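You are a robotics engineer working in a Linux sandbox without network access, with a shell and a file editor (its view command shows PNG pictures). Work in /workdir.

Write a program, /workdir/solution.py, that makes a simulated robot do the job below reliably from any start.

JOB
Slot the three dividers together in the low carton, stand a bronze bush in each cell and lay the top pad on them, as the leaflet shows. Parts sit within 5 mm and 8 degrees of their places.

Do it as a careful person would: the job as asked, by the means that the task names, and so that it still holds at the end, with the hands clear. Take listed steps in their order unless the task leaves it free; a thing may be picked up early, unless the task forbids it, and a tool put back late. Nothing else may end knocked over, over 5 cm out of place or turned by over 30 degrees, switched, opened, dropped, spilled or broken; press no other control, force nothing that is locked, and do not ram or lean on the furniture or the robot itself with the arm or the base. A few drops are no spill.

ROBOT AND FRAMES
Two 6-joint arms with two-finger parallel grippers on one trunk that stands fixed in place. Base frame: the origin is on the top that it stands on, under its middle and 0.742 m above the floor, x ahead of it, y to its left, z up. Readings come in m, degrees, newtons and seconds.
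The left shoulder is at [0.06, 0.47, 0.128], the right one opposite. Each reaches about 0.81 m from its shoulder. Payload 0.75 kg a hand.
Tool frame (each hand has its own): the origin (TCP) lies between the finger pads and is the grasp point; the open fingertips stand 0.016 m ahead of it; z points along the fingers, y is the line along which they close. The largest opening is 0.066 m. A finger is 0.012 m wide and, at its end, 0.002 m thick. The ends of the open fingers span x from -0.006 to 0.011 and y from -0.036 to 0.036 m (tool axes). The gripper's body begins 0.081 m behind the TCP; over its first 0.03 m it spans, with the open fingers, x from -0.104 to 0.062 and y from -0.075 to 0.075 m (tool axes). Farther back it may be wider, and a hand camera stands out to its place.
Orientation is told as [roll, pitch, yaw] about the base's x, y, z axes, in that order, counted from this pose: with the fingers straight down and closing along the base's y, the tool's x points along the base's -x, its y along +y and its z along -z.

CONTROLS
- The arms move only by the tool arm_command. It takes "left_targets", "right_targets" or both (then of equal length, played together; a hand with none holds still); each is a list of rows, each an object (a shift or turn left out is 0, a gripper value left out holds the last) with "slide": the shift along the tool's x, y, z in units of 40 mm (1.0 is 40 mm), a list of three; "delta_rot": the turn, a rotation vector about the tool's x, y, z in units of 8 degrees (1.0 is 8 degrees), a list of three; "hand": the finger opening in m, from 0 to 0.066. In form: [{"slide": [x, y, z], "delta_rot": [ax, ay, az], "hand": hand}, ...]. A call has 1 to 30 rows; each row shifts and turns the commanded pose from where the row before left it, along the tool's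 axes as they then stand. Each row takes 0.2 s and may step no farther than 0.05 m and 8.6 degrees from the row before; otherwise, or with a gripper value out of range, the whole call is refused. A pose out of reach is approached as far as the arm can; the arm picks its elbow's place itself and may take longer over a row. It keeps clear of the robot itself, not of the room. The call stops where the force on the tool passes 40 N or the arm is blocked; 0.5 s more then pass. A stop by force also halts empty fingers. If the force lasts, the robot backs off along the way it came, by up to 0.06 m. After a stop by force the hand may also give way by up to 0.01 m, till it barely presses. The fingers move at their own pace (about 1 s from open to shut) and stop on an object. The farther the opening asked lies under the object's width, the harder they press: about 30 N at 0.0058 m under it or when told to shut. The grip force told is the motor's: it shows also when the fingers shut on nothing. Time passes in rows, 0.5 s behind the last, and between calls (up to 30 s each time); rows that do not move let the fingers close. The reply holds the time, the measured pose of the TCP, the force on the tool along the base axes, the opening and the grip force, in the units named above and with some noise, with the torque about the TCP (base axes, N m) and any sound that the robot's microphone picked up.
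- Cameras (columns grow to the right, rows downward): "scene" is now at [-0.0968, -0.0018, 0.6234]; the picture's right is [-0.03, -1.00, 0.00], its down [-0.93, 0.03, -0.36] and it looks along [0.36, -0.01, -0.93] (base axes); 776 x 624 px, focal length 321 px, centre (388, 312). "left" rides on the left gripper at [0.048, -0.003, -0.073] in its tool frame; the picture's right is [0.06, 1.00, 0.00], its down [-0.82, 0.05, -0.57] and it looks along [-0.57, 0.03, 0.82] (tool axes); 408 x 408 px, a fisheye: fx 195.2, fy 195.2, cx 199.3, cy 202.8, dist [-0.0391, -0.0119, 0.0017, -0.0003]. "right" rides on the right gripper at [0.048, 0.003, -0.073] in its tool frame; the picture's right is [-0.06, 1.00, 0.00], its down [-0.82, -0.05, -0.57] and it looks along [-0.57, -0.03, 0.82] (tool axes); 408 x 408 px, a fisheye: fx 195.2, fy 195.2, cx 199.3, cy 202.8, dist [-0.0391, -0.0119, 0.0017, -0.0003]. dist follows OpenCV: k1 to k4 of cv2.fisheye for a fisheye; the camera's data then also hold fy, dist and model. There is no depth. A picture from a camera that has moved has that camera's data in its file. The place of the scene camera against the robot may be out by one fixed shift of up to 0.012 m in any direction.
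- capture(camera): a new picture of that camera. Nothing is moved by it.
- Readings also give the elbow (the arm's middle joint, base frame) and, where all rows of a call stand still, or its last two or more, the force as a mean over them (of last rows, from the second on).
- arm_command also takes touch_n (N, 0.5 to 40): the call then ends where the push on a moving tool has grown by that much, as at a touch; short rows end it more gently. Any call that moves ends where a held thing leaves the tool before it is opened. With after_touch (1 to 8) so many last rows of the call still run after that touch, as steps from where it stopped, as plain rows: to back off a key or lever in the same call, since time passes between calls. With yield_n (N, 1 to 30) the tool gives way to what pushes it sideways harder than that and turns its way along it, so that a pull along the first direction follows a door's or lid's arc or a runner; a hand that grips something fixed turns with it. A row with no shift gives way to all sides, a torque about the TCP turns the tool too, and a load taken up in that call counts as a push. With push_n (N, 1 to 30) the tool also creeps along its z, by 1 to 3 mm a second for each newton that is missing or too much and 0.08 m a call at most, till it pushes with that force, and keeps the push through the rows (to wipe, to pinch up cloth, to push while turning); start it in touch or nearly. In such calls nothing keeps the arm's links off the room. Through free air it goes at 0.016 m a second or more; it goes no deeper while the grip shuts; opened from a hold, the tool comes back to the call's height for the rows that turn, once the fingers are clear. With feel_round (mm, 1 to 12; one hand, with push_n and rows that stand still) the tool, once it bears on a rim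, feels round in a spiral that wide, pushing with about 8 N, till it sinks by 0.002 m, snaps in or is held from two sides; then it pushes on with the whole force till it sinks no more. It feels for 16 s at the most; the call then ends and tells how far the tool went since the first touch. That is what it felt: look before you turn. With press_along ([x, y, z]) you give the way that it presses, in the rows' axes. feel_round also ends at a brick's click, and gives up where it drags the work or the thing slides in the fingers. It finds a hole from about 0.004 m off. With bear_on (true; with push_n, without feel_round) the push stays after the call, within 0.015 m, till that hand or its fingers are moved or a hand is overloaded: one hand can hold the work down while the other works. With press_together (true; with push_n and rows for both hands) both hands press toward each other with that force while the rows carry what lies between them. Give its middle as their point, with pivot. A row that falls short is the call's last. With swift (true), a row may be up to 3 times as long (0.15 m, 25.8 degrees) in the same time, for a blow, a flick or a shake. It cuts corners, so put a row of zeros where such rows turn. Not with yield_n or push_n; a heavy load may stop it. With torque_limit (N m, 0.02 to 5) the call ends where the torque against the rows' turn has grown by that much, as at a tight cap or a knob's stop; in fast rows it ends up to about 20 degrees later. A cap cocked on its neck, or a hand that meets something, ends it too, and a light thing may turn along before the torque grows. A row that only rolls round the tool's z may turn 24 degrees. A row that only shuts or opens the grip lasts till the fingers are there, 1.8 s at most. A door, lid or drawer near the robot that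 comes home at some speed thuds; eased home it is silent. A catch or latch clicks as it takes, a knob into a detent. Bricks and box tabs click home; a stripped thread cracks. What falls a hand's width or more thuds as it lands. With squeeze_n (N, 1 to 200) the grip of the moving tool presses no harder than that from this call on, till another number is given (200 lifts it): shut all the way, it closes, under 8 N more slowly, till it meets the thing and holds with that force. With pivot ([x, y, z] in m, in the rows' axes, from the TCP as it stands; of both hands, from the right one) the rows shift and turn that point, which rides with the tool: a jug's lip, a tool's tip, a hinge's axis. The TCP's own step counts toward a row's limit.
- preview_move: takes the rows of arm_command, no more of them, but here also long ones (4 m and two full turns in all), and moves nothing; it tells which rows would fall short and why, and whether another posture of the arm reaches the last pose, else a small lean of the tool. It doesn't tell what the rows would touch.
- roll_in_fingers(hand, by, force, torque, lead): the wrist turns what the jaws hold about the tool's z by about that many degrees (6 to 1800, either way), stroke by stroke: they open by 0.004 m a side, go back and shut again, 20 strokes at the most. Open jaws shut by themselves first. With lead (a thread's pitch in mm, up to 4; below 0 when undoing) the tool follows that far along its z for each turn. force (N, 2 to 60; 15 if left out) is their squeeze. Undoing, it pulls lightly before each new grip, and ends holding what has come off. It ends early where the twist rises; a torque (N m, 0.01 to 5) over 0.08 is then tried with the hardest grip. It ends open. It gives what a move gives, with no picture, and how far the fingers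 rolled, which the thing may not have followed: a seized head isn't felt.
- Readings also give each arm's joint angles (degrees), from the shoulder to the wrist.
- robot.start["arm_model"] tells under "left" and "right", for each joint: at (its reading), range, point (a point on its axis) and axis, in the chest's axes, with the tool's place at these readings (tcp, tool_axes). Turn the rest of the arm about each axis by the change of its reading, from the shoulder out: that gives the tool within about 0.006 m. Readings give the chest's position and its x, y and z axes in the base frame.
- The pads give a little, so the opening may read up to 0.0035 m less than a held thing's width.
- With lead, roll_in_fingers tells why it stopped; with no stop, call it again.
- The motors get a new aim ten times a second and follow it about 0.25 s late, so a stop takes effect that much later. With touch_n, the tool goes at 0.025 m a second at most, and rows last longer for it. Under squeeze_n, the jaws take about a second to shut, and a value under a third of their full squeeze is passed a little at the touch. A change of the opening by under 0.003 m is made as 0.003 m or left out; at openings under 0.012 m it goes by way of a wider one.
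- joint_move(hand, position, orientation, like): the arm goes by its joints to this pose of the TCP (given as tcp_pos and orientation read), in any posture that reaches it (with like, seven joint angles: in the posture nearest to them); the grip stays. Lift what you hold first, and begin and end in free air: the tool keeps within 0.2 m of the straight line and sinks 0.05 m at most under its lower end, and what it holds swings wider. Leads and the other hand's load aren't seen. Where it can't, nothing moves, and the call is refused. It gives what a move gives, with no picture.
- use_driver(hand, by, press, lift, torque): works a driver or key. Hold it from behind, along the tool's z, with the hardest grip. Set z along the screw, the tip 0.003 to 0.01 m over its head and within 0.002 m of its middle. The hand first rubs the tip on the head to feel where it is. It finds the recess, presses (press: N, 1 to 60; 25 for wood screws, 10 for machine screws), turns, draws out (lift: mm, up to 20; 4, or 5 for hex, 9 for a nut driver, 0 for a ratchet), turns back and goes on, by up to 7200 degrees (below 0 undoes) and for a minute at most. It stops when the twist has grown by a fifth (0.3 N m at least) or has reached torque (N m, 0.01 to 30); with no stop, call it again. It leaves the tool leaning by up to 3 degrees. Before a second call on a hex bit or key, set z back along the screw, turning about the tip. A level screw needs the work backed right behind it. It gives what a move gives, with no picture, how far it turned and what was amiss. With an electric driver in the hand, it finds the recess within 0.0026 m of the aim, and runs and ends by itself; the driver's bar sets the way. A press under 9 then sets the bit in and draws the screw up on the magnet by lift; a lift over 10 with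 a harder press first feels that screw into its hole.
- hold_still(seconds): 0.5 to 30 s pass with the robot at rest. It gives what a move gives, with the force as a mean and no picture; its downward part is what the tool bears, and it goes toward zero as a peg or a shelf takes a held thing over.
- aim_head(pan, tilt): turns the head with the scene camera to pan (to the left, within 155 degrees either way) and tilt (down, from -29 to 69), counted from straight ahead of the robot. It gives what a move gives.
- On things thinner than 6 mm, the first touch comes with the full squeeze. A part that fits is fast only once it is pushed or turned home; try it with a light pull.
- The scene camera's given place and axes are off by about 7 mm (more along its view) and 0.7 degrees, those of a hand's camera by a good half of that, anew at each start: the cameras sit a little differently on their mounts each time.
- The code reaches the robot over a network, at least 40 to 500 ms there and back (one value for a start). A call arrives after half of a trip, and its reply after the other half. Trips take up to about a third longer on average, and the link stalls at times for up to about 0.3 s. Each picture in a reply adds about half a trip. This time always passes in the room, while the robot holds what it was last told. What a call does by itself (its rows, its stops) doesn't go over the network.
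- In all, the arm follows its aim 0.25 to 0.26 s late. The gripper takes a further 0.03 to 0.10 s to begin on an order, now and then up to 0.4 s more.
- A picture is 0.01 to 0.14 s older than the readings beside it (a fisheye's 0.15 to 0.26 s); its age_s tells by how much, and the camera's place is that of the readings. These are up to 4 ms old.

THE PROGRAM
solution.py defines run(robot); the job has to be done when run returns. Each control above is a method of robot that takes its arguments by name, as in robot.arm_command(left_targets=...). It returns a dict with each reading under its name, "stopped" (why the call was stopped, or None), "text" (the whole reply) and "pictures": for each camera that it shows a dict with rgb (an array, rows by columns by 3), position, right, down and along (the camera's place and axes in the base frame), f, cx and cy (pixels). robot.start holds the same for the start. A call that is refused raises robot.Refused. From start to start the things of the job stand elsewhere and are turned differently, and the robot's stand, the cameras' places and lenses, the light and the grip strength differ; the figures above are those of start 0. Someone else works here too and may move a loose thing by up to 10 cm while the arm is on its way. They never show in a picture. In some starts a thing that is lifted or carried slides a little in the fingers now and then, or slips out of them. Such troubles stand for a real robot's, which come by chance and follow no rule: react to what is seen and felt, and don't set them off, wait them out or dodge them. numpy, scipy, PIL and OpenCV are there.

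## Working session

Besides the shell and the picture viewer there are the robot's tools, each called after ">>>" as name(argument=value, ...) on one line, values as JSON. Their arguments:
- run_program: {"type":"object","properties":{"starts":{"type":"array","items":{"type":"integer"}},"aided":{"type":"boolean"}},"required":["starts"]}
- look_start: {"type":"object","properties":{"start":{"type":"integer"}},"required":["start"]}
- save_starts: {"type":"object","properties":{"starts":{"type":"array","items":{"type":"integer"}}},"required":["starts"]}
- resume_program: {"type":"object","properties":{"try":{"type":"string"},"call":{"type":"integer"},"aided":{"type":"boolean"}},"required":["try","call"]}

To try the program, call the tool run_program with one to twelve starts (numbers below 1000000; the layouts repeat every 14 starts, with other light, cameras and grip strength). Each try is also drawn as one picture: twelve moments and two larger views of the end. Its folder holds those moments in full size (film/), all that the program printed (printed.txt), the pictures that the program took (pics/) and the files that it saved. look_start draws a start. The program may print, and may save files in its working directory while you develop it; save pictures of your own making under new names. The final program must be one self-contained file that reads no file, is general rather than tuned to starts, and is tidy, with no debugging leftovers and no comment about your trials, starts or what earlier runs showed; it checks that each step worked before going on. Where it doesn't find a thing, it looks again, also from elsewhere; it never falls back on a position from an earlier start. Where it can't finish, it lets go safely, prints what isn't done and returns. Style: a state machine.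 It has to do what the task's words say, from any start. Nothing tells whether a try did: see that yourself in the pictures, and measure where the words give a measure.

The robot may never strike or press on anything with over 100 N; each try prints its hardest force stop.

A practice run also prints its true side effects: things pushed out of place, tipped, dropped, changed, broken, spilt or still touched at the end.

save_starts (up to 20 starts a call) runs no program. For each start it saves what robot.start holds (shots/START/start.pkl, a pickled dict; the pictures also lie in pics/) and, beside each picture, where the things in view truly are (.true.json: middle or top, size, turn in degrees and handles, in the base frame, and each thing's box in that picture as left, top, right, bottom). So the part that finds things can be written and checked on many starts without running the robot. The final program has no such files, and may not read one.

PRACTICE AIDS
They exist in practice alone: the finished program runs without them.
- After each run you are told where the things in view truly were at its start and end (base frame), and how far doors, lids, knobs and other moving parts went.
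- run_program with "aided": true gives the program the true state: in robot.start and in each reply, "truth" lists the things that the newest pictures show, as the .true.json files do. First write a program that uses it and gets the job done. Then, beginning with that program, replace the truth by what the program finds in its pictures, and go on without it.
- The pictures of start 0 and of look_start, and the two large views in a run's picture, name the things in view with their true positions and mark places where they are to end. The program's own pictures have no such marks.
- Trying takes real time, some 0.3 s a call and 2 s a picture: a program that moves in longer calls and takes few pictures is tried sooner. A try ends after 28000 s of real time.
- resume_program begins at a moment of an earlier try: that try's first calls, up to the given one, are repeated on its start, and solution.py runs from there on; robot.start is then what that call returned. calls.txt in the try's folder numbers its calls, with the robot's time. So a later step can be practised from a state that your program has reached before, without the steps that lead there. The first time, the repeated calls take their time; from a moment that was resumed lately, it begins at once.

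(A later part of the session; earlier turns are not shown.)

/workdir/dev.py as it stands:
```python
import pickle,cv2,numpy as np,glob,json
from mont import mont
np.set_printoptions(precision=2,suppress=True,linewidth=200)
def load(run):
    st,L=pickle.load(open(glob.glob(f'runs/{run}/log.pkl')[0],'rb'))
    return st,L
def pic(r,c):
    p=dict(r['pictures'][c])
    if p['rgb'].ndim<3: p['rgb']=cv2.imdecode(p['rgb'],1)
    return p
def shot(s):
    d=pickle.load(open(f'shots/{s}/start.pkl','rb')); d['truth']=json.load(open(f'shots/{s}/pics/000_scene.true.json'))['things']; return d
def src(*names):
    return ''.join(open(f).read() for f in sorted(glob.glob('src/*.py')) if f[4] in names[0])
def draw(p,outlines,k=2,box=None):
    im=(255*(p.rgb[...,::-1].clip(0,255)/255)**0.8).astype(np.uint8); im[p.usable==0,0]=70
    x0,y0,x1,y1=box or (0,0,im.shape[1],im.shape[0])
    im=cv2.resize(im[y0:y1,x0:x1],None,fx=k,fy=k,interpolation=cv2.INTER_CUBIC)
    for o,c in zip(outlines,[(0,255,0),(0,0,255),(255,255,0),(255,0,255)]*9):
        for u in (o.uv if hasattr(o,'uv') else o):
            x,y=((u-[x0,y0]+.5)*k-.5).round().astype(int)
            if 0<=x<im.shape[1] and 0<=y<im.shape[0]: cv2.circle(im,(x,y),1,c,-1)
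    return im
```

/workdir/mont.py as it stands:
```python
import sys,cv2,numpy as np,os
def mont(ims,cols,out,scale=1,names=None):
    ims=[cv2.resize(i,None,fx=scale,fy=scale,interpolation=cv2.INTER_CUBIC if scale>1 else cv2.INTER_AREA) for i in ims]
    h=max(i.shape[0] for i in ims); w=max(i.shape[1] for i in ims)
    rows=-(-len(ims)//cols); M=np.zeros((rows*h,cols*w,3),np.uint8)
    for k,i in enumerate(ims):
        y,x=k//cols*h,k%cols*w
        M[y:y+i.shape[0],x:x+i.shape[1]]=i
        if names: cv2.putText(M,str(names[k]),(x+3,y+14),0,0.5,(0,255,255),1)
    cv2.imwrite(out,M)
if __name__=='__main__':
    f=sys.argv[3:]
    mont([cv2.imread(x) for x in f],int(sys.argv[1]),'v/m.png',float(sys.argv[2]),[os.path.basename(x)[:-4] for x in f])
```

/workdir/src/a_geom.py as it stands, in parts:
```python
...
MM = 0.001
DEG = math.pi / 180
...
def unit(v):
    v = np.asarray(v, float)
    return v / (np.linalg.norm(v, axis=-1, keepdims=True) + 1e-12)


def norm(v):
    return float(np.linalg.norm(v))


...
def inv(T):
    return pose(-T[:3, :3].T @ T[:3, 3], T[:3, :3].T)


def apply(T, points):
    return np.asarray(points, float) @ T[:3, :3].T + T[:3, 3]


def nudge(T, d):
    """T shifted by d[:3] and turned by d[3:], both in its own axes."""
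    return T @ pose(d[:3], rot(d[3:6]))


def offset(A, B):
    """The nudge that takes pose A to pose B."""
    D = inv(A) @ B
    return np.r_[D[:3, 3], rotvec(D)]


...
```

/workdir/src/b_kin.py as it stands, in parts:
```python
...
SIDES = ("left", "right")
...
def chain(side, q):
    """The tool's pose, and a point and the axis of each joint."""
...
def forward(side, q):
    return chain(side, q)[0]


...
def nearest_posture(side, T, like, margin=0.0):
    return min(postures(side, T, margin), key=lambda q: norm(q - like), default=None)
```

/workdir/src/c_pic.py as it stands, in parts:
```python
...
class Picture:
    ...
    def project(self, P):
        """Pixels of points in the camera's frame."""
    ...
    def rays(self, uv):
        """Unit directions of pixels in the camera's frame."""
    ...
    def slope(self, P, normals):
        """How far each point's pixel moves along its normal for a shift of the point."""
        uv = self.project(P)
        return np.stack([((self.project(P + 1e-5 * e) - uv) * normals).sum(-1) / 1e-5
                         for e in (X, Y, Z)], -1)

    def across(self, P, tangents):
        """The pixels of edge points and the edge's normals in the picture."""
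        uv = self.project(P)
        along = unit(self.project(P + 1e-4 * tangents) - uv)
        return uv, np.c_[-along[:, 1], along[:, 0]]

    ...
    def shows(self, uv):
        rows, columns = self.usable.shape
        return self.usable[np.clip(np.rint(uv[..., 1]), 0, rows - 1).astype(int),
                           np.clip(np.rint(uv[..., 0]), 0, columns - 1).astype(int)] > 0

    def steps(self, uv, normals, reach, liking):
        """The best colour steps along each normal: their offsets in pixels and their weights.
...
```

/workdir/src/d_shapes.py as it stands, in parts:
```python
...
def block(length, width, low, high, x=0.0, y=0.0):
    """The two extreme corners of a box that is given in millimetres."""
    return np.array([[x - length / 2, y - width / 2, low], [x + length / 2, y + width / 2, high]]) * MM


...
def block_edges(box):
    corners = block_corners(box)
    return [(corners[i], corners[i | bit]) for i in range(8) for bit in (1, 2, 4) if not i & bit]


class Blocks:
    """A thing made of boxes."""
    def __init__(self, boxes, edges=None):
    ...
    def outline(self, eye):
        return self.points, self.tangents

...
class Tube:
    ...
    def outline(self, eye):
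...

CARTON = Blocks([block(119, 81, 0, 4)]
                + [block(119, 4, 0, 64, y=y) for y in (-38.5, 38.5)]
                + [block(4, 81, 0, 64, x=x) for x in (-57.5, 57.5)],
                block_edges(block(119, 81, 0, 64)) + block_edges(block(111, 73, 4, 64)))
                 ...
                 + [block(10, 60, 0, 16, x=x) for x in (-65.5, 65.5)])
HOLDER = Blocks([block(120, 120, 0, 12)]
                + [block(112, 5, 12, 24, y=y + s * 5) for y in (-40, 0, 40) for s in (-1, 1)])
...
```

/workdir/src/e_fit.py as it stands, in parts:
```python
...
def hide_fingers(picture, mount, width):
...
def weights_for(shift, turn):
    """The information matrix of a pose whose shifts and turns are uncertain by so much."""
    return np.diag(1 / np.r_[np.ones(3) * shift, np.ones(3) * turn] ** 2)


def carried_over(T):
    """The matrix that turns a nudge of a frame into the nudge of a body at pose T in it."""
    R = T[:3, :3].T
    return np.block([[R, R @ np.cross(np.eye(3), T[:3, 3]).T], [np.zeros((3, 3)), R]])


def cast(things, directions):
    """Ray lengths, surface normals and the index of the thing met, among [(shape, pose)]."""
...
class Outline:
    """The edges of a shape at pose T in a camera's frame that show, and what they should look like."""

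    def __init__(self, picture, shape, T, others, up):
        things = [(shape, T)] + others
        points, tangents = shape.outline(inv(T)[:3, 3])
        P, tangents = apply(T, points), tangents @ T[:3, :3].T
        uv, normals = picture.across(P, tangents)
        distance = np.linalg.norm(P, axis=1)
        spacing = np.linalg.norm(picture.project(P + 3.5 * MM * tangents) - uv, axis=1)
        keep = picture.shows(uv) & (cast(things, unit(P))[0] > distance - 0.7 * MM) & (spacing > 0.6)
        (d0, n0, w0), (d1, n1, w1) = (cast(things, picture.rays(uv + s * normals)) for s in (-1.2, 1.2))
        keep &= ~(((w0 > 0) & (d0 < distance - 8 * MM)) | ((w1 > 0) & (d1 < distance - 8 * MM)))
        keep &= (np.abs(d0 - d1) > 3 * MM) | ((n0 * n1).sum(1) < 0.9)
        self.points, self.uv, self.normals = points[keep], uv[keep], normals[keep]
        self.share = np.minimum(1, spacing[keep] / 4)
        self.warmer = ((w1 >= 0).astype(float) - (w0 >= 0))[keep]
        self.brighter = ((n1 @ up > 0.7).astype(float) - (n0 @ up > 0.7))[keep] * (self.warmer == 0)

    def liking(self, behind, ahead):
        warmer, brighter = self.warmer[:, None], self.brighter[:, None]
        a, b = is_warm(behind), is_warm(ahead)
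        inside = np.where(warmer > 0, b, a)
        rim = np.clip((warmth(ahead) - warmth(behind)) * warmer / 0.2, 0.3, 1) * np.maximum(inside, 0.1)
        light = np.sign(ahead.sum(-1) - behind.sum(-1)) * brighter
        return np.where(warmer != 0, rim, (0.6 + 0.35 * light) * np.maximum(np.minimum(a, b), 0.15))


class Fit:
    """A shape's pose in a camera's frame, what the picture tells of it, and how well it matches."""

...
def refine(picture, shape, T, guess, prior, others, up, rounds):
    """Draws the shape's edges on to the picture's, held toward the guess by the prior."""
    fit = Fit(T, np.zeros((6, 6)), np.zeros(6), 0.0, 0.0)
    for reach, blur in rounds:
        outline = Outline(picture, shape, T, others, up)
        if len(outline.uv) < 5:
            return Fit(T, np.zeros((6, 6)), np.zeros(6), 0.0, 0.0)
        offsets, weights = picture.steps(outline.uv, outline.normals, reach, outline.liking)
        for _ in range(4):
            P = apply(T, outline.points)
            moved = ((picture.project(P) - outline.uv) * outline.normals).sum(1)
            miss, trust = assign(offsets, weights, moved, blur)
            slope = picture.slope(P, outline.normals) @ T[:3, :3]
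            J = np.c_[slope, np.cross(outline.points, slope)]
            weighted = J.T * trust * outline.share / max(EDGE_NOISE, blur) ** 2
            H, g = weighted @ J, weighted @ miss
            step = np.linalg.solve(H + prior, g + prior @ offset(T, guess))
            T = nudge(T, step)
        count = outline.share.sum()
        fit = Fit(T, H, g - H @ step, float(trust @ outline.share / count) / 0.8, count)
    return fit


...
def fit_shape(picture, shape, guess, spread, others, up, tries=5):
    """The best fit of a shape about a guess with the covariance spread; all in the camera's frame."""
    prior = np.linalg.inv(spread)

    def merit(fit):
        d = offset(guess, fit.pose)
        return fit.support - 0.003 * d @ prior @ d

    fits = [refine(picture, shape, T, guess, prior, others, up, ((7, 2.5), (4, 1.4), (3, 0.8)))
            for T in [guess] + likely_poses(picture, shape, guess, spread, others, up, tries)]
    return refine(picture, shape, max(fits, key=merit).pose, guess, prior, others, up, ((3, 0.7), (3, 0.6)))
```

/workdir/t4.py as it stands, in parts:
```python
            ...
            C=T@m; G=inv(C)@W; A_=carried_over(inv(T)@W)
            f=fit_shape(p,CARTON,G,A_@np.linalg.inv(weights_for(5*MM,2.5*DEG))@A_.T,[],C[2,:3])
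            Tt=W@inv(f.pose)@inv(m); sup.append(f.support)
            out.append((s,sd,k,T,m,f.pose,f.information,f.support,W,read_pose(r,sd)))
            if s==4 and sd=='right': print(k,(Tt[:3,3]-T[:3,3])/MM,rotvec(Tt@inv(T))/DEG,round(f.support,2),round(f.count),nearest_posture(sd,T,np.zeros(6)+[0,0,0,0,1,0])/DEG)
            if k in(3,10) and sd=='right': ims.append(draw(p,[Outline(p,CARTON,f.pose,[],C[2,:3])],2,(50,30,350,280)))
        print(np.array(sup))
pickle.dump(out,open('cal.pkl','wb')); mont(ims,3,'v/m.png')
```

View /workdir/v/m.png

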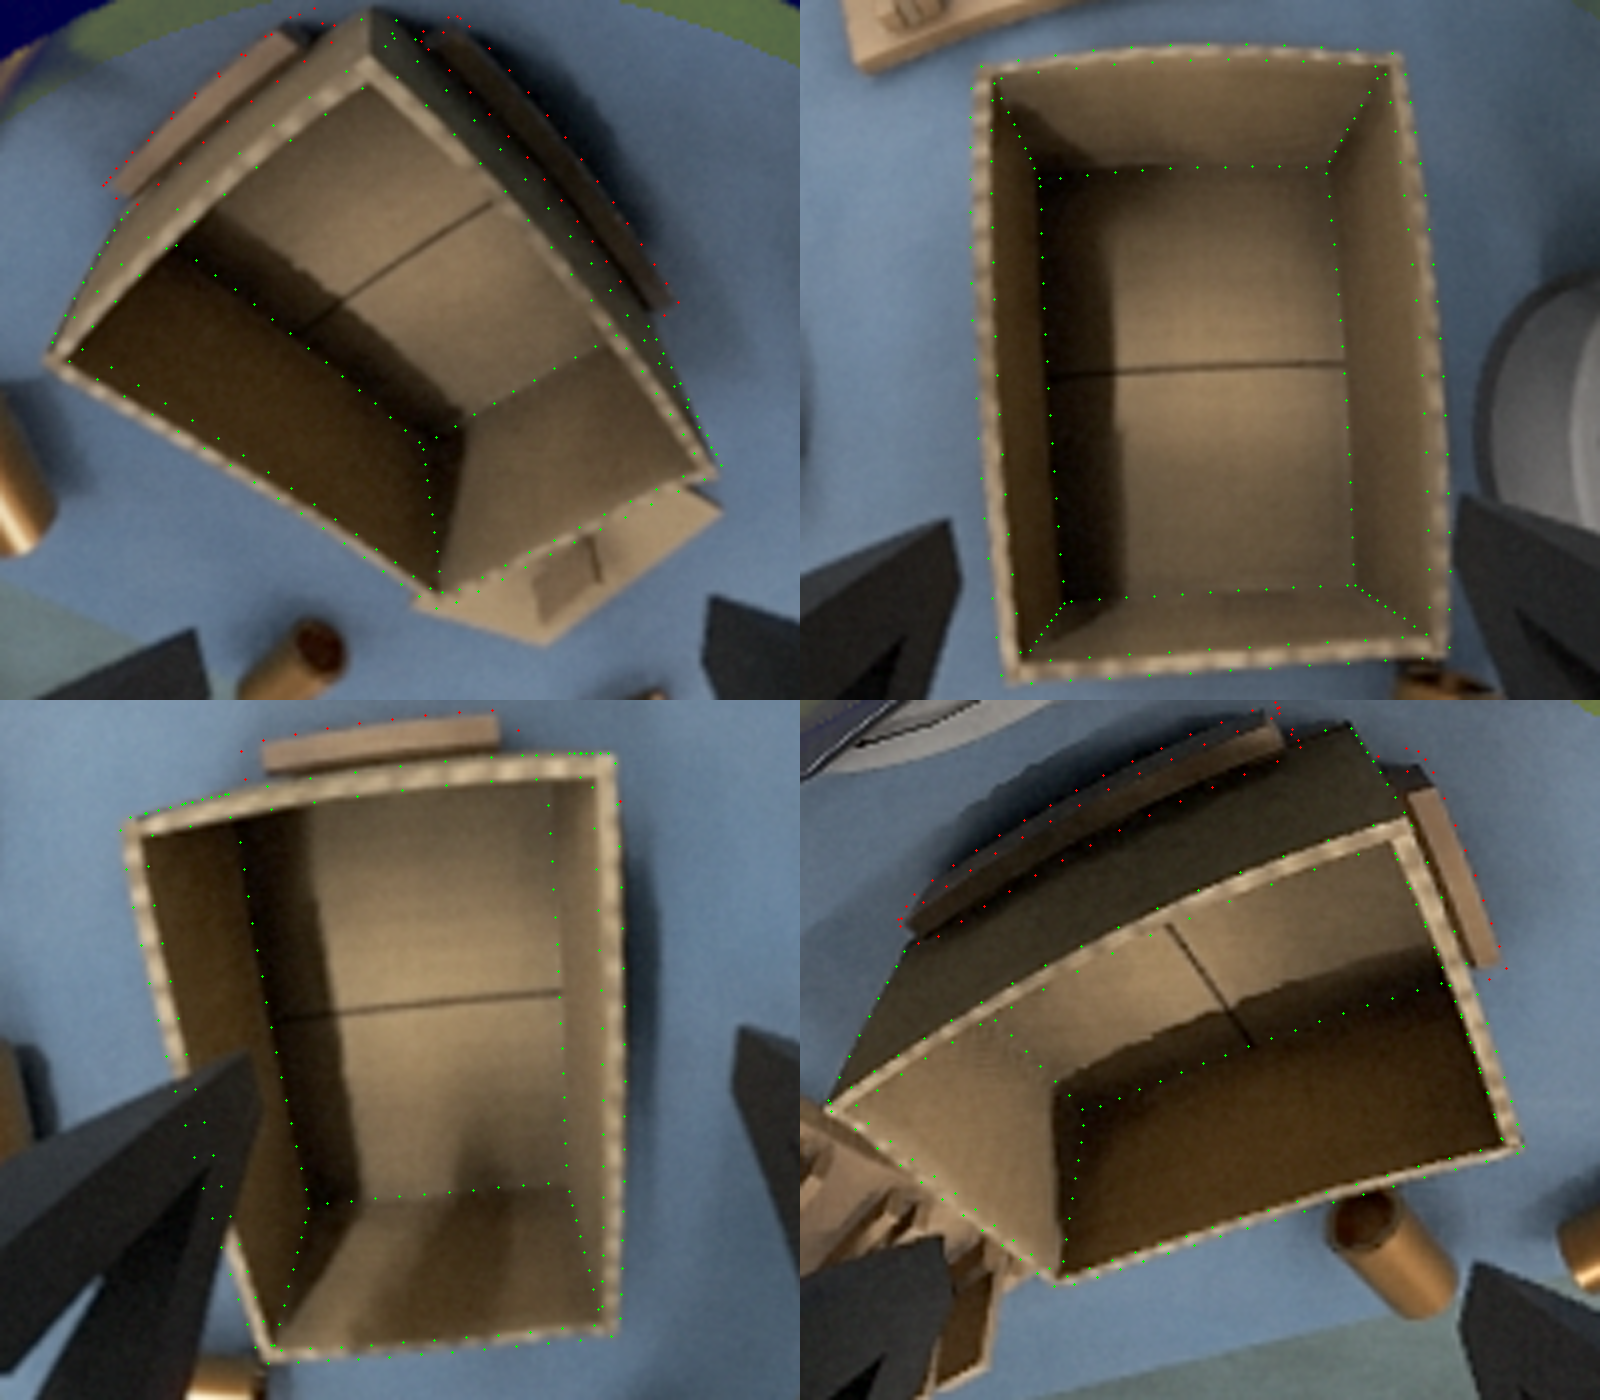

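```bash
cd /workdir; python3 - <<'E'
s=open('src/d_shapes.py').read()
a=s.index('CARTON = Blocks'); b=s.index('HOLDER = Blocks')
s=s[:a]+'''CARTON = Blocks([block(119, 81, 0, 3)]
                + [block(119, 3, 0, 64, y=y) for y in (-39, 39)]
                + [block(3, 81, 0, 64, x=x) for x in (-58, 58)],
                block_edges(block(119, 81, 0, 64)) + block_edges(block(113, 75, 3, 64)))
BATTENS = Blocks([block(90, 8, 0, 15, y=y) for y in (-45.5, 45.5)]
                 + [block(8, 52, 0, 15, x=x) for x in (-64.5, 64.5)])
'''+s[b:]
open('src/d_shapes.py','w').write(s)
s=open('t4.py').read()
s=s.replace("A_.T,[],C[2,:3])","A_.T,[],C[2,:3]); views.append((p,f.pose))").replace("out=[];","out=[];views=[];").replace("        print(np.array(sup))","        print(np.mean(sup))").replace("if s==4 and sd=='right':","if s==4 and sd=='right' and k<31:")
s+='''
dims(globals(),CARTON,[(p,T,[(BATTENS,T)]) for p,T in views],fix=[(0,59.5),(2,64)])
dims(globals(),BATTENS,[(p,T,[(CARTON,T)]) for p,T in views],free=False,reach=5)
'''
open('t4.py','w').write(s)
E
cat >> dev.py <<'E'
def dims(G,shape,views,fix=(),free=True,reach=3):
    """least-squares corrections of the shape's coordinates"""
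    rows=[];keys={}
    for p,T,oth in views:
        o=G['Outline'](p,shape,T,oth,T[:3,2])
        if len(o.uv)<5: continue
        idx=[np.argmin(((shape.points-q)**2).sum(1)) for q in o.points]; tg=shape.tangents[idx]
        miss,tr=G['assign'](*p.steps(o.uv,o.normals,reach,o.liking),np.zeros(len(idx)),reach/3)
        sl=p.slope(G['apply'](T,o.points),o.normals)@T[:3,:3]; J=np.c_[sl,np.cross(o.points,sl)]; D=np.zeros((len(idx),80))
        for i,(q,t) in enumerate(zip(o.points,tg)):
            if abs(t).max()<.999: continue
            for a in range(3):
                if abs(t[a])<.1:
                    k=keys.setdefault((a,round(abs(q[a])*1000,2)),len(keys)); D[i,k]=sl[i,a]*(np.sign(q[a]) if a<2 else 1)*1e-3
        w=np.sqrt(tr*o.share); J=J*w[:,None];D=D*w[:,None];m=miss*w
        if free:
            Q=np.linalg.qr(J)[0]; D=D-Q@(Q.T@D); m=m-Q@(Q.T@m)
        rows.append((D,m))
    D=np.vstack([r[0] for r in rows]);m=np.concatenate([r[1] for r in rows]);H=D.T@D+np.eye(80)*.5
    for k in fix: H[keys[k],keys[k]]+=1e8
    x=np.linalg.solve(H,D.T@m);sg=np.sqrt(np.diag(np.linalg.inv(H)))
    print('rms',m.std(),'; '.join(f"{'xyz'[k[0]]}{k[1]}->{k[1]+x[i]:.2f}({sg[i]:.2f})" for k,i in sorted(keys.items())))
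E
python3 t4.py
```

```text
1 left 0.7820180925303825 [-0.33 -0.11  0.03 -0.05  0.23  0.05]
0.6876427848814884
1 right 0.7859623085321985 [0.03 0.03 0.01 0.04 0.01 0.11]
0.7050926355816195
4 left 0.7900698435571407 [-0.46 -0.06  0.11 -0.    0.27 -0.04]
0.7389811993164359
4 right 0.7888404630161548 [-0.17 -0.45  0.19 -0.26  0.1  -0.02]
0 [-3.81  1.42  6.81] [1.32 3.45 0.47] 0.77 299 [ 77.51  23.52  77.44  -0.22  79.76 -12.63]
1 [-3.66  1.19  6.17] [1.44 3.16 0.53] 0.8 326 [ 76.07  26.13  74.2   -0.19  81.16 -13.8 ]
2 [-7.86 -0.33  4.63] [ 2.41 -1.27  0.55] 0.71 321 [75.34 26.07 76.43 -0.09 79.37 29.62]
3 [-3.57  1.39  6.32] [1.37 3.17 0.39] 0.73 281 [74.79 21.49 81.03 -0.06 79.38 74.32]
4 [-3.81  0.42  5.79] [1.77 2.72 0.45] 0.71 318 [ 74.23  21.06  82.98   0.04  77.89 118.56]
5 [-6.26  1.14  6.08] [1.46 0.83 0.31] 0.71 285 [73.91 21.78 81.01  0.08 78.55 74.22]
6 [-4.08  0.82  7.1 ] [1.49 3.33 0.44] 0.77 306 [ 76.71  23.95  76.88  -0.05  80.73 -12.68]
7 [-4.12  1.63  6.25] [1.01 3.19 0.68] 0.78 317 [ 77.11  23.88  75.76  -0.07  82.08 -57.16]
8 [-1.93 -0.26  7.47] [ 2.3   2.5  -0.08] 0.72 309 [ 73.27   9.11 103.29   7.11  50.74 -21.06]
9 [-3.14  0.57  4.32] [1.7  3.93 0.95] 0.78 320 [ 77.74  49.99  37.75  -4.18 113.09 -13.25]
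10 [ 2.97 -1.05  8.33] [ 2.12  1.34 -0.85] 0.69 269 [ 66.8   -2.71 123.48  33.76  27.53 -49.05]
11 [-2.43 -2.34  4.78] [ 1.52  1.79 -0.21] 0.71 299 [ 79.62   1.21 112.2  -14.74  40.42  28.29]
12 [-7.11 -3.77 -0.29] [ 0.48 -1.34 -0.13] 0.63 296 [ 89.15   7.97 103.64 -30.57  57.29  72.95]
13 [-2.34  2.89  8.81] [2.34 2.44 0.47] 0.73 305 [ 66.91  32.26  67.14  18.12  90.04 -24.16]
14 [-3.9   1.48  6.3 ] [1.43 3.31 0.47] 0.77 320 [ 76.76  28.84  71.69   0.26  81.46 -13.63]
15 [-4.04  0.91  5.74] [1.55 3.12 0.27] 0.74 313 [ 76.08  23.06  82.66   0.06  76.27 -13.89]
16 [-3.96  0.23  5.97] [2.49 3.2  0.29] 0.75 311 [ 76.16  22.71  83.29  -0.3   76.51 -13.74]
17 [-4.01  0.84  5.84] [1.59 3.33 0.17] 0.78 307 [ 76.61  22.24  83.86  -0.77  76.88 -13.31]
18 [-4.08  0.97  6.04] [1.24 3.41 0.21] 0.76 273 [ 77.22  21.81  84.4   -1.47  77.56 -12.81]
19 [-4.43  1.    5.8 ] [1.48 3.48 0.17] 0.72 296 [ 77.63  21.46  84.97  -1.86  77.86 -12.3 ]
20 [-4.35  0.94  5.73] [1.41 3.51 0.18] 0.72 296 [ 77.64  21.41  85.02  -1.87  78.04 -12.31]
21 [-4.21  0.85  5.98] [1.24 3.4  0.17] 0.73 269 [ 77.63  21.49  84.94  -1.59  77.56 -12.3 ]
22 [-4.65  1.22  5.92] [1.24 3.45 0.21] 0.74 269 [ 77.38  21.45  84.67  -1.35  77.68 -12.65]
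23 [-4.19  1.01  6.03] [1.24 3.44 0.18] 0.74 272 [ 77.31  21.45  84.64  -1.32  76.94 -12.67]
24 [-4.3   0.96  6.31] [1.33 3.35 0.3 ] 0.79 302 [ 76.76  21.46  84.26  -0.75  76.53 -12.99]
25 [-3.93  0.16  6.01] [2.18 3.3  0.32] 0.77 309 [ 76.14  21.72  83.41  -0.21  75.97 -13.81]
26 [-4.7   0.56  6.41] [1.51 2.81 0.42] 0.72 312 [ 75.62  22.13  82.87   0.41  75.95 -14.36]
27 [-3.82  1.36  6.36] [1.59 3.08 0.32] 0.73 323 [ 75.19  22.35  82.62   0.75  75.34 -14.88]
28 [-3.67  1.3   6.25] [1.65 2.99 0.31] 0.74 332 [ 74.69  22.68  82.18   1.21  74.89 -15.26]
29 [-3.34  1.11  6.47] [1.73 2.88 0.37] 0.74 326 [ 74.15  23.16  81.38   1.87  74.26 -15.69]
30 [-3.4   1.12  6.46] [1.77 2.91 0.37] 0.74 326 [ 74.14  23.16  81.38   1.87  74.24 -15.7 ]
0.7405753359353038
6 left 0.7904743731567642 [-0.24  0.12  0.05  0.13  0.16 -0.  ]
0.739600408495156
6 right 0.7700689385629338 [ 0.05  0.15  0.1   0.14 -0.04 -0.05]
0.7539437857272554
rms 0.3265981835831786 x56.5->56.41(0.01); x59.5->59.50(0.00); y37.5->37.25(0.01); y40.5->40.39(0.01); z0.0->1.23(0.42); z3.0->5.05(0.05); z64.0->64.00(0.00)
rms 0.9911932365187444 x45.0->45.27(0.11); x60.5->61.83(0.07); x68.5->69.64(0.03); y26.0->25.35(0.05); y41.5->42.08(0.08); y49.5->50.08(0.04); z0.0->3.59(0.28); z15.0->17.13(0.13)
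```

```bash
cd /workdir; python3 - <<'E'
s=open('src/d_shapes.py').read()
s=s.replace("block(119, 81, 0, 3)]","block(119, 81, 0, 4.5)]").replace("block(113, 75, 3, 64)","block(112.9, 74.7, 4.5, 64)")
s=s.replace("block(90, 8, 0, 15, y=y) for y in (-45.5, 45.5)","block(90, 8, 0, 17, y=y) for y in (-46, 46)").replace("block(8, 52, 0, 15, x=x) for x in (-64.5, 64.5)","block(8, 51, 0, 17, x=x) for x in (-65.5, 65.5)")
open('src/d_shapes.py','w').write(s)
s=open('src/e_fit.py').read()
a=s.index("    def __init__(self, picture, shape, T, others, up):"); b=s.index("    def liking(self")
s=s[:a]+'''    def __init__(self, picture, shape, T, others, up):
        things = [(shape, T)] + others
        points, tangents = shape.outline(inv(T)[:3, 3])
        P, tangents = apply(T, points), tangents @ T[:3, :3].T
        uv, normals = picture.across(P, tangents)
        distance = np.linalg.norm(P, axis=1)
        spacing = np.linalg.norm(picture.project(P + 3.5 * MM * tangents) - uv, axis=1)
        keep = picture.shows(uv) & (cast(things, unit(P))[0] > distance - 0.7 * MM) & (spacing > 0.6)
        r0, r1 = picture.rays(uv - 1.2 * normals), picture.rays(uv + 1.2 * normals)
        (d0, n0, w0), (d1, n1, w1) = cast(things, r0), cast(things, r1)
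        keep &= ~(((w0 > 0) & (d0 < distance - 8 * MM)) | ((w1 > 0) & (d1 < distance - 8 * MM)))
        keep &= (np.abs(d0 - d1) > 3 * MM) | ((n0 * n1).sum(1) < 0.9)
        crease = np.maximum(d0, d1) < distance + 2 * MM
        crease &= ((n1 - n0) * (r1 * d1[:, None] - r0 * d0[:, None])).sum(1) < 0
        # Of two edges that fall together in the picture, only the nearer one counts.
        kept = np.flatnonzero(keep)
        apart, n = uv[kept, None] - uv[None, kept], normals[kept]
        beside = (np.abs(n @ n.T) > 0.95) & (np.abs((apart * n[None]).sum(-1)) < 2.2)
        beside &= np.abs(apart[..., 0] * n[:, 1] - apart[..., 1] * n[:, 0]) < 0.6 * spacing[kept]
        keep[kept[(beside & (distance[kept, None] > distance[kept] + 8 * MM)).any(1)]] = False
        self.points, self.uv, self.normals = points[keep], uv[keep], normals[keep]
        self.crease = crease[keep]
        self.share = np.minimum(1.5, spacing[keep] / 5) * np.where(self.crease, 0.3, 1)
        self.warmer = ((w1 >= 0).astype(float) - (w0 >= 0))[keep]
        self.brighter = ((n1 @ up > 0.7).astype(float) - (n0 @ up > 0.7))[keep] * (self.warmer == 0)

'''+s[b:]
s=s.replace("""        for _ in range(4):
            P = apply(T, outline.points)""","""        if blur > 1:
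            weights[outline.crease] = 0
        for _ in range(4):
            P = apply(T, outline.points)""")
s=s.replace("""        return fit.support - 0.003 * d @ prior @ d""","""        return (fit.support - 0.3) * fit.count / (usual + 1) - 0.003 * d @ prior @ d""")
s=s.replace("""    return refine(picture, shape, max(fits""","""    usual = np.median([fit.count for fit in fits])
    return refine(picture, shape, max(fits""")
open('src/e_fit.py','w').write(s)
s=open('t4.py').read()
s=s.replace("A_.T,[],C[2,:3])","A_.T,[],C[2,:3])").replace("and k<31:","and k<0:")
open('t4.py','w').write(s)
E
python3 t4.py | tail -3
cat > t6.py <<'E'
from dev import *
exec(src('abcde'))
out=pickle.load(open('cal.pkl','rb')); U=np.r_[[MM]*3,[DEG]*3]
def torq(sd,q):
    T,pts,ax=chain(sd,q); tau=np.zeros(6)
    for c,m,n in[(pts[1]*.35+pts[2]*.65,.8,2),((pts[2]+pts[3])/2,.75,3),(T[:3,3]-T[:3,2]*.11-T[:3,0]*.012,.8,6)]:
        tau[:n]+=(np.cross(c-pts[:n],-Z*9.8*m)*ax[:n]).sum(1)
    return tau
for name,sg in [('joints',[3]*6+[0]*4+[.3,.3,.3,.2,.2,.2]+[.4,.4,.4,0,0,.3]),('joints+sag',[3]*6+[.3,.3,2,2]+[.3,.3,.3,.2,.2,.2]+[.4,.4,.4,0,0,.3]),('joints+sag+base',[3]*6+[.3,.3,2,2]+[.3,.3,.3,.2,.2,.2]+[8,8,8,0,0,.3]),('joints+sag+tool',[3]*6+[.3,.3,2,2]+[8,8,8,3,3,3]+[.4,.4,.4,0,0,.3])]:
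  print(name)
  for s in(1,4,6):
    for sd in SIDES:
        D=[o for o in out if o[:2]==(s,sd)]; Q=[nearest_posture(sd,o[3],np.array([0,0,0,0,1,0])) for o in D]; TQ=[torq(sd,q) for q in Q]
        def res(x):
            x=x*sg; r=[]
            for o,q,tq in zip(D,Q,TQ):
                dq=x[:6]+np.r_[0,x[6:10],0]*tq
                T=nudge(forward(sd,q+dq*DEG),x[10:16]*U)
                r.append(offset(T,nudge(o[8],x[16:22]*U)@inv(o[5])@inv(o[4]))/U)
            return np.array(r)
        x=optimize.least_squares(lambda x:np.r_[(res(x)/[.3,.3,.3,.25,.25,.1]).ravel(),x*.5],np.zeros(22),loss='soft_l1').x
        r=res(x); print(s,sd,'rms',r[:15].std(0),'max',abs(r).max(0)[:5].max().round(1),(x*sg)[np.array(sg)>=(.3 if name=='joints+sag' else 1)][:16].round(1))
E
python3 t6.py
```

```text
0.8270853186786166
rms 0.2518120117027114 x56.45->56.39(0.01); x59.5->59.50(0.00); y37.35->37.19(0.01); y40.5->40.36(0.01); z0.0->0.81(0.44); z4.5->5.56(0.08); z64.0->64.00(0.00)
rms 0.5029044107617929 x45.0->45.34(0.11); x61.5->61.43(0.05); x69.5->69.81(0.03); y25.5->25.37(0.06); y42.0->41.91(0.08); y50.0->50.48(0.04); z0.0->2.76(0.30); z17.0->16.80(0.13)
joints
1 left rms [1.23 1.24 0.69 0.61 0.84 0.35] max 4.5 [-2.1  0.5  0.2  1.6 -3.8 -1.3]
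1 right rms [1.21 1.46 0.73 0.61 0.83 0.38] max 5.7 [ 1.3 -0.2  0.1 -0.9 -2.7  4.2]
4 left rms [1.16 0.32 0.81 0.18 1.1  0.21] max 4.4 [ 0.5 -0.2  0.8 -0.8 -0.1 -1.2]
4 right rms [0.98 0.35 0.43 0.34 0.92 0.17] max 3.7 [-0.7 -0.2 -0.   3.1 -0.4 -2. ]
6 left rms [0.26 0.53 0.42 0.26 0.26 0.14] max 1.5 [ 0.   0.4 -0.2  0.9  0.7 -1.2]
6 right rms [0.34 0.26 0.43 0.12 0.35 0.09] max 1.5 [-0.6 -0.5 -0.   2.4 -0.5 -1.6]
joints+sag
1 left rms [1.15 1.29 0.67 0.6  0.82 0.34] max 5.0 [-2.1  1.  -0.2  1.6 -3.6 -1.3 -0.  -0.  -0.9 -1.   0.2  0.3 -3.2 -4.9 -0.4 -1.9]
1 right rms [1.18 1.5  0.77 0.59 0.83 0.38] max 5.8 [ 1.3 -0.7  0.8 -0.9 -2.6  4.2  0.  -0.1  0.1 -0.4  0.2 -0.3 -2.6  0.4 -0.2 -0.4]
4 left rms [1.04 0.32 0.8  0.18 1.11 0.23] max 4.4 [ 0.5 -0.5  1.8 -0.8 -0.  -1.2  0.  -0.2  0.2 -0.7 -0.1 -0.  -1.2  0.8  0.2 -0.8]
4 right rms [1.   0.36 0.35 0.34 0.89 0.17] max 3.8 [-0.8 -0.5  1.5  3.1 -0.2 -2.   0.  -0.4 -0.3 -0.2  0.4 -0.3 -2.8  1.  -0.2 -0.3]
6 left rms [0.27 0.48 0.47 0.27 0.27 0.12] max 1.6 [ 0.1  0.6  0.7  0.9  0.7 -1.3 -0.  -0.3 -0.2 -0.2 -0.2 -0.2 -2.1  0.2  0.1 -1.2]
6 right rms [0.37 0.28 0.42 0.1  0.33 0.08] max 1.6 [-0.6 -1.3  1.1  2.4 -0.4 -1.7  0.1 -0.2  0.5  0.  -0.2 -0.  -1.7 -0.3  0.  -0.4]
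joints+sag+base
1 left rms [1.14 1.25 0.63 0.62 0.86 0.32] max 4.9 [ -0.8   2.7  -0.7   1.6  -4.1  -1.1  -0.4   0.4  -5.3 -11.1  -9.8]
1 right rms [1.18 1.5  0.75 0.61 0.88 0.37] max 5.8 [  0.2   0.1   0.9  -0.9  -3.    4.2   0.5   0.5  -1.  -10.7  -6.6]
4 left rms [1.03 0.32 0.79 0.18 1.13 0.21] max 4.5 [-0.4 -0.3  1.8 -0.8 -0.2 -1.2  0.5 -0.4 -0.6  7.7 -3.3]
4 right rms [0.99 0.3  0.34 0.33 0.92 0.15] max 3.7 [-0.9 -0.   1.4  3.1 -0.4 -2.  -0.1  0.2  1.7 -1.6 -3. ]
6 left rms [0.3  0.44 0.48 0.26 0.25 0.12] max 1.7 [-0.3  1.2  0.6  0.9  0.4 -1.3  0.2  0.2 -1.   2.6 -5.4]
6 right rms [0.38 0.27 0.43 0.1  0.33 0.09] max 1.6 [-0.8 -1.2  1.1  2.4 -0.6 -1.7  0.8  0.2 -0.7 -1.6 -2. ]
joints+sag+tool
1 left rms [1.15 1.3  0.68 0.61 0.81 0.34] max 5.0 [-2.2  1.1 -0.4  1.6 -3.4 -0.6 -1.4 -1.3  0.3  0.4 -4.2  0.   0.3 -0.6]
1 right rms [1.17 1.54 0.77 0.59 0.8  0.38] max 6.0 [ 1.3 -0.5  0.6 -1.  -2.6  2.1 -0.5 -0.7  0.4 -0.3 -3.8 -0.7 -0.1  2.1]
4 left rms [1.03 0.34 0.83 0.19 1.09 0.21] max 4.3 [ 0.5 -0.4  1.9 -0.8  0.  -0.6 -0.1 -0.9  0.  -0.1 -2.  -0.1  0.3 -0.6]
4 right rms [0.99 0.33 0.36 0.33 0.88 0.15] max 3.6 [-0.7 -0.4  1.6  3.1 -0.2 -1.  -0.6 -0.3  0.5 -0.3 -3.5 -0.4 -0.5 -1. ]
6 left rms [0.29 0.45 0.46 0.27 0.28 0.11] max 1.5 [ 0.1  0.7  0.7  0.9  0.8 -0.6 -0.5 -0.5 -0.1 -0.2 -2.8 -0.   0.4 -0.6]
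6 right rms [0.34 0.27 0.41 0.11 0.34 0.08] max 1.5 [-0.6 -1.2  1.2  2.4 -0.4 -0.8  0.3 -0.1 -0.2 -0.  -2.3 -0.4  0.  -0.8]
```

```bash
cd /workdir; cat > t7.py <<'E'
exec(open('t6.py').read().split("for name,sg")[0]); exec(open('src/x_simple.py').read())
sg=np.array([3]*6+[.3,.3,2,2]+[.5,.3,.5,.2,.2,.2]+[1,1,2,0,0,.3]); ims=[];new=[]
for s in(1,4,6):
    st,L=load(f'004_start{s}')
    for sd in SIDES:
        caps=[(pic(r,sd),L[i-1][2]) for i,(n,kw,r) in enumerate(L) if n=='capture' and kw['camera']==sd]
        D=[o for o in out if o[:2]==(s,sd)]; Q=[nearest_posture(sd,o[3],np.array([0,0,0,0,1,0])) for o in D]; TQ=[torq(sd,q) for q in Q]
        def pred(x,o,q,tq):
            x=x*sg; dq=x[:6]+np.r_[0,x[6:10],0]*tq
            return nudge(forward(sd,q+dq*DEG),x[10:16]*U),nudge(o[8],x[16:22]*U)
        def res(x):
            r=[]
            for o,q,tq in zip(D,Q,TQ):
                T,W=pred(x,o,q,tq); r.append(offset(T,W@inv(o[5])@inv(o[4]))/U)
            return np.array(r)
        x=optimize.least_squares(lambda x:np.r_[(res(x)/[.3,.3,.3,.25,.25,.1]).ravel(),x*.5],np.zeros(22),loss='cauchy',f_scale=2).x
        r=res(x);R=[]
        for o,q,tq,e in zip(D,Q,TQ,r):
            T,W=pred(x,o,q,tq); C=T@o[4]; p=Picture(caps[6+o[2]][0]); hide_fingers(p,o[4],.066); A_=carried_over(inv(T)@W)
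            f=fit_shape(p,CARTON,inv(C)@W,A_@np.linalg.inv(weights_for(1*MM,.7*DEG))@A_.T,[],C[2,:3]); e2=offset(T,W@inv(f.pose)@inv(o[4]))/U;R.append(e2)
            new.append(o[:5]+(f.pose,f.information,f.support)+o[8:])
            if abs(e[3:]).max()>1.3:
                f0=refine(p,CARTON,o[5],o[5],np.eye(6),[],C[2,:3],((3,.6),))
                print(s,sd,o[2],e,e2,round(f0.support,2),round(f0.count),round(f.support,2),round(f.count))
                if abs(e[3:]).max()>2.5: ims.append(draw(p,[Outline(p,CARTON,t,[],C[2,:3]) for t in(f.pose,o[5])],3,(80,40,330,220)))
        print(s,sd,np.std(R[:15],0),np.std(R[15:],0))
mont(ims[:2],2,'v/m.png'); pickle.dump(new,open('cal2.pkl','wb'))
E
python3 t7.py
```

```text
1 left 11 [-0.78  5.11  2.17  1.92  0.57 -1.1 ] [ 0.56 -0.3   0.17 -0.56 -0.16 -0.06] 0.64 233 0.74 254
1 left 12 [ 4.2  -0.13  0.13 -1.2  -3.17  0.58] [ 3.18 -0.75 -0.03 -1.49 -2.51  0.39] 0.66 215 0.64 216
1 left [0.83 0.23 0.29 0.41 0.64 0.11] [0.28 0.16 0.18 0.05 0.07 0.03]
1 right 10 [-0.98 -5.96  2.42 -2.37  0.54  1.17] [ 0.6  -0.18 -0.17 -0.01  0.04  0.28] 0.59 236 0.69 235
1 right 11 [ 4.85 -0.03 -1.3  -0.08 -2.9  -0.74] [ 3.69  1.29 -1.13  0.76 -2.13 -0.54] 0.64 216 0.63 217
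1 right [0.93 0.39 0.39 0.22 0.59 0.19] [0.22 0.14 0.25 0.08 0.07 0.04]
4 left 11 [ 4.14  0.27  2.84  0.41 -4.47  0.87] [ 0.47 -1.63 -0.62 -0.9  -0.6   0.17] 0.62 226 0.68 208
4 left [0.23 0.5  0.32 0.26 0.26 0.08] [0.14 0.09 0.18 0.06 0.22 0.03]
4 right 12 [ 3.84  1.23  0.36  1.25 -3.48 -0.58] [-0.39  0.29 -1.06 -0.05  0.45  0.37] 0.63 210 0.71 208
4 right [0.25 0.19 0.4  0.1  0.17 0.11] [0.2  0.19 0.14 0.07 0.04 0.04]
6 left [0.17 0.32 0.4  0.17 0.17 0.1 ] [0.13 0.1  0.12 0.04 0.07 0.03]
6 right [0.28 0.2  0.38 0.09 0.25 0.08] [0.12 0.12 0.21 0.06 0.04 0.02]
```

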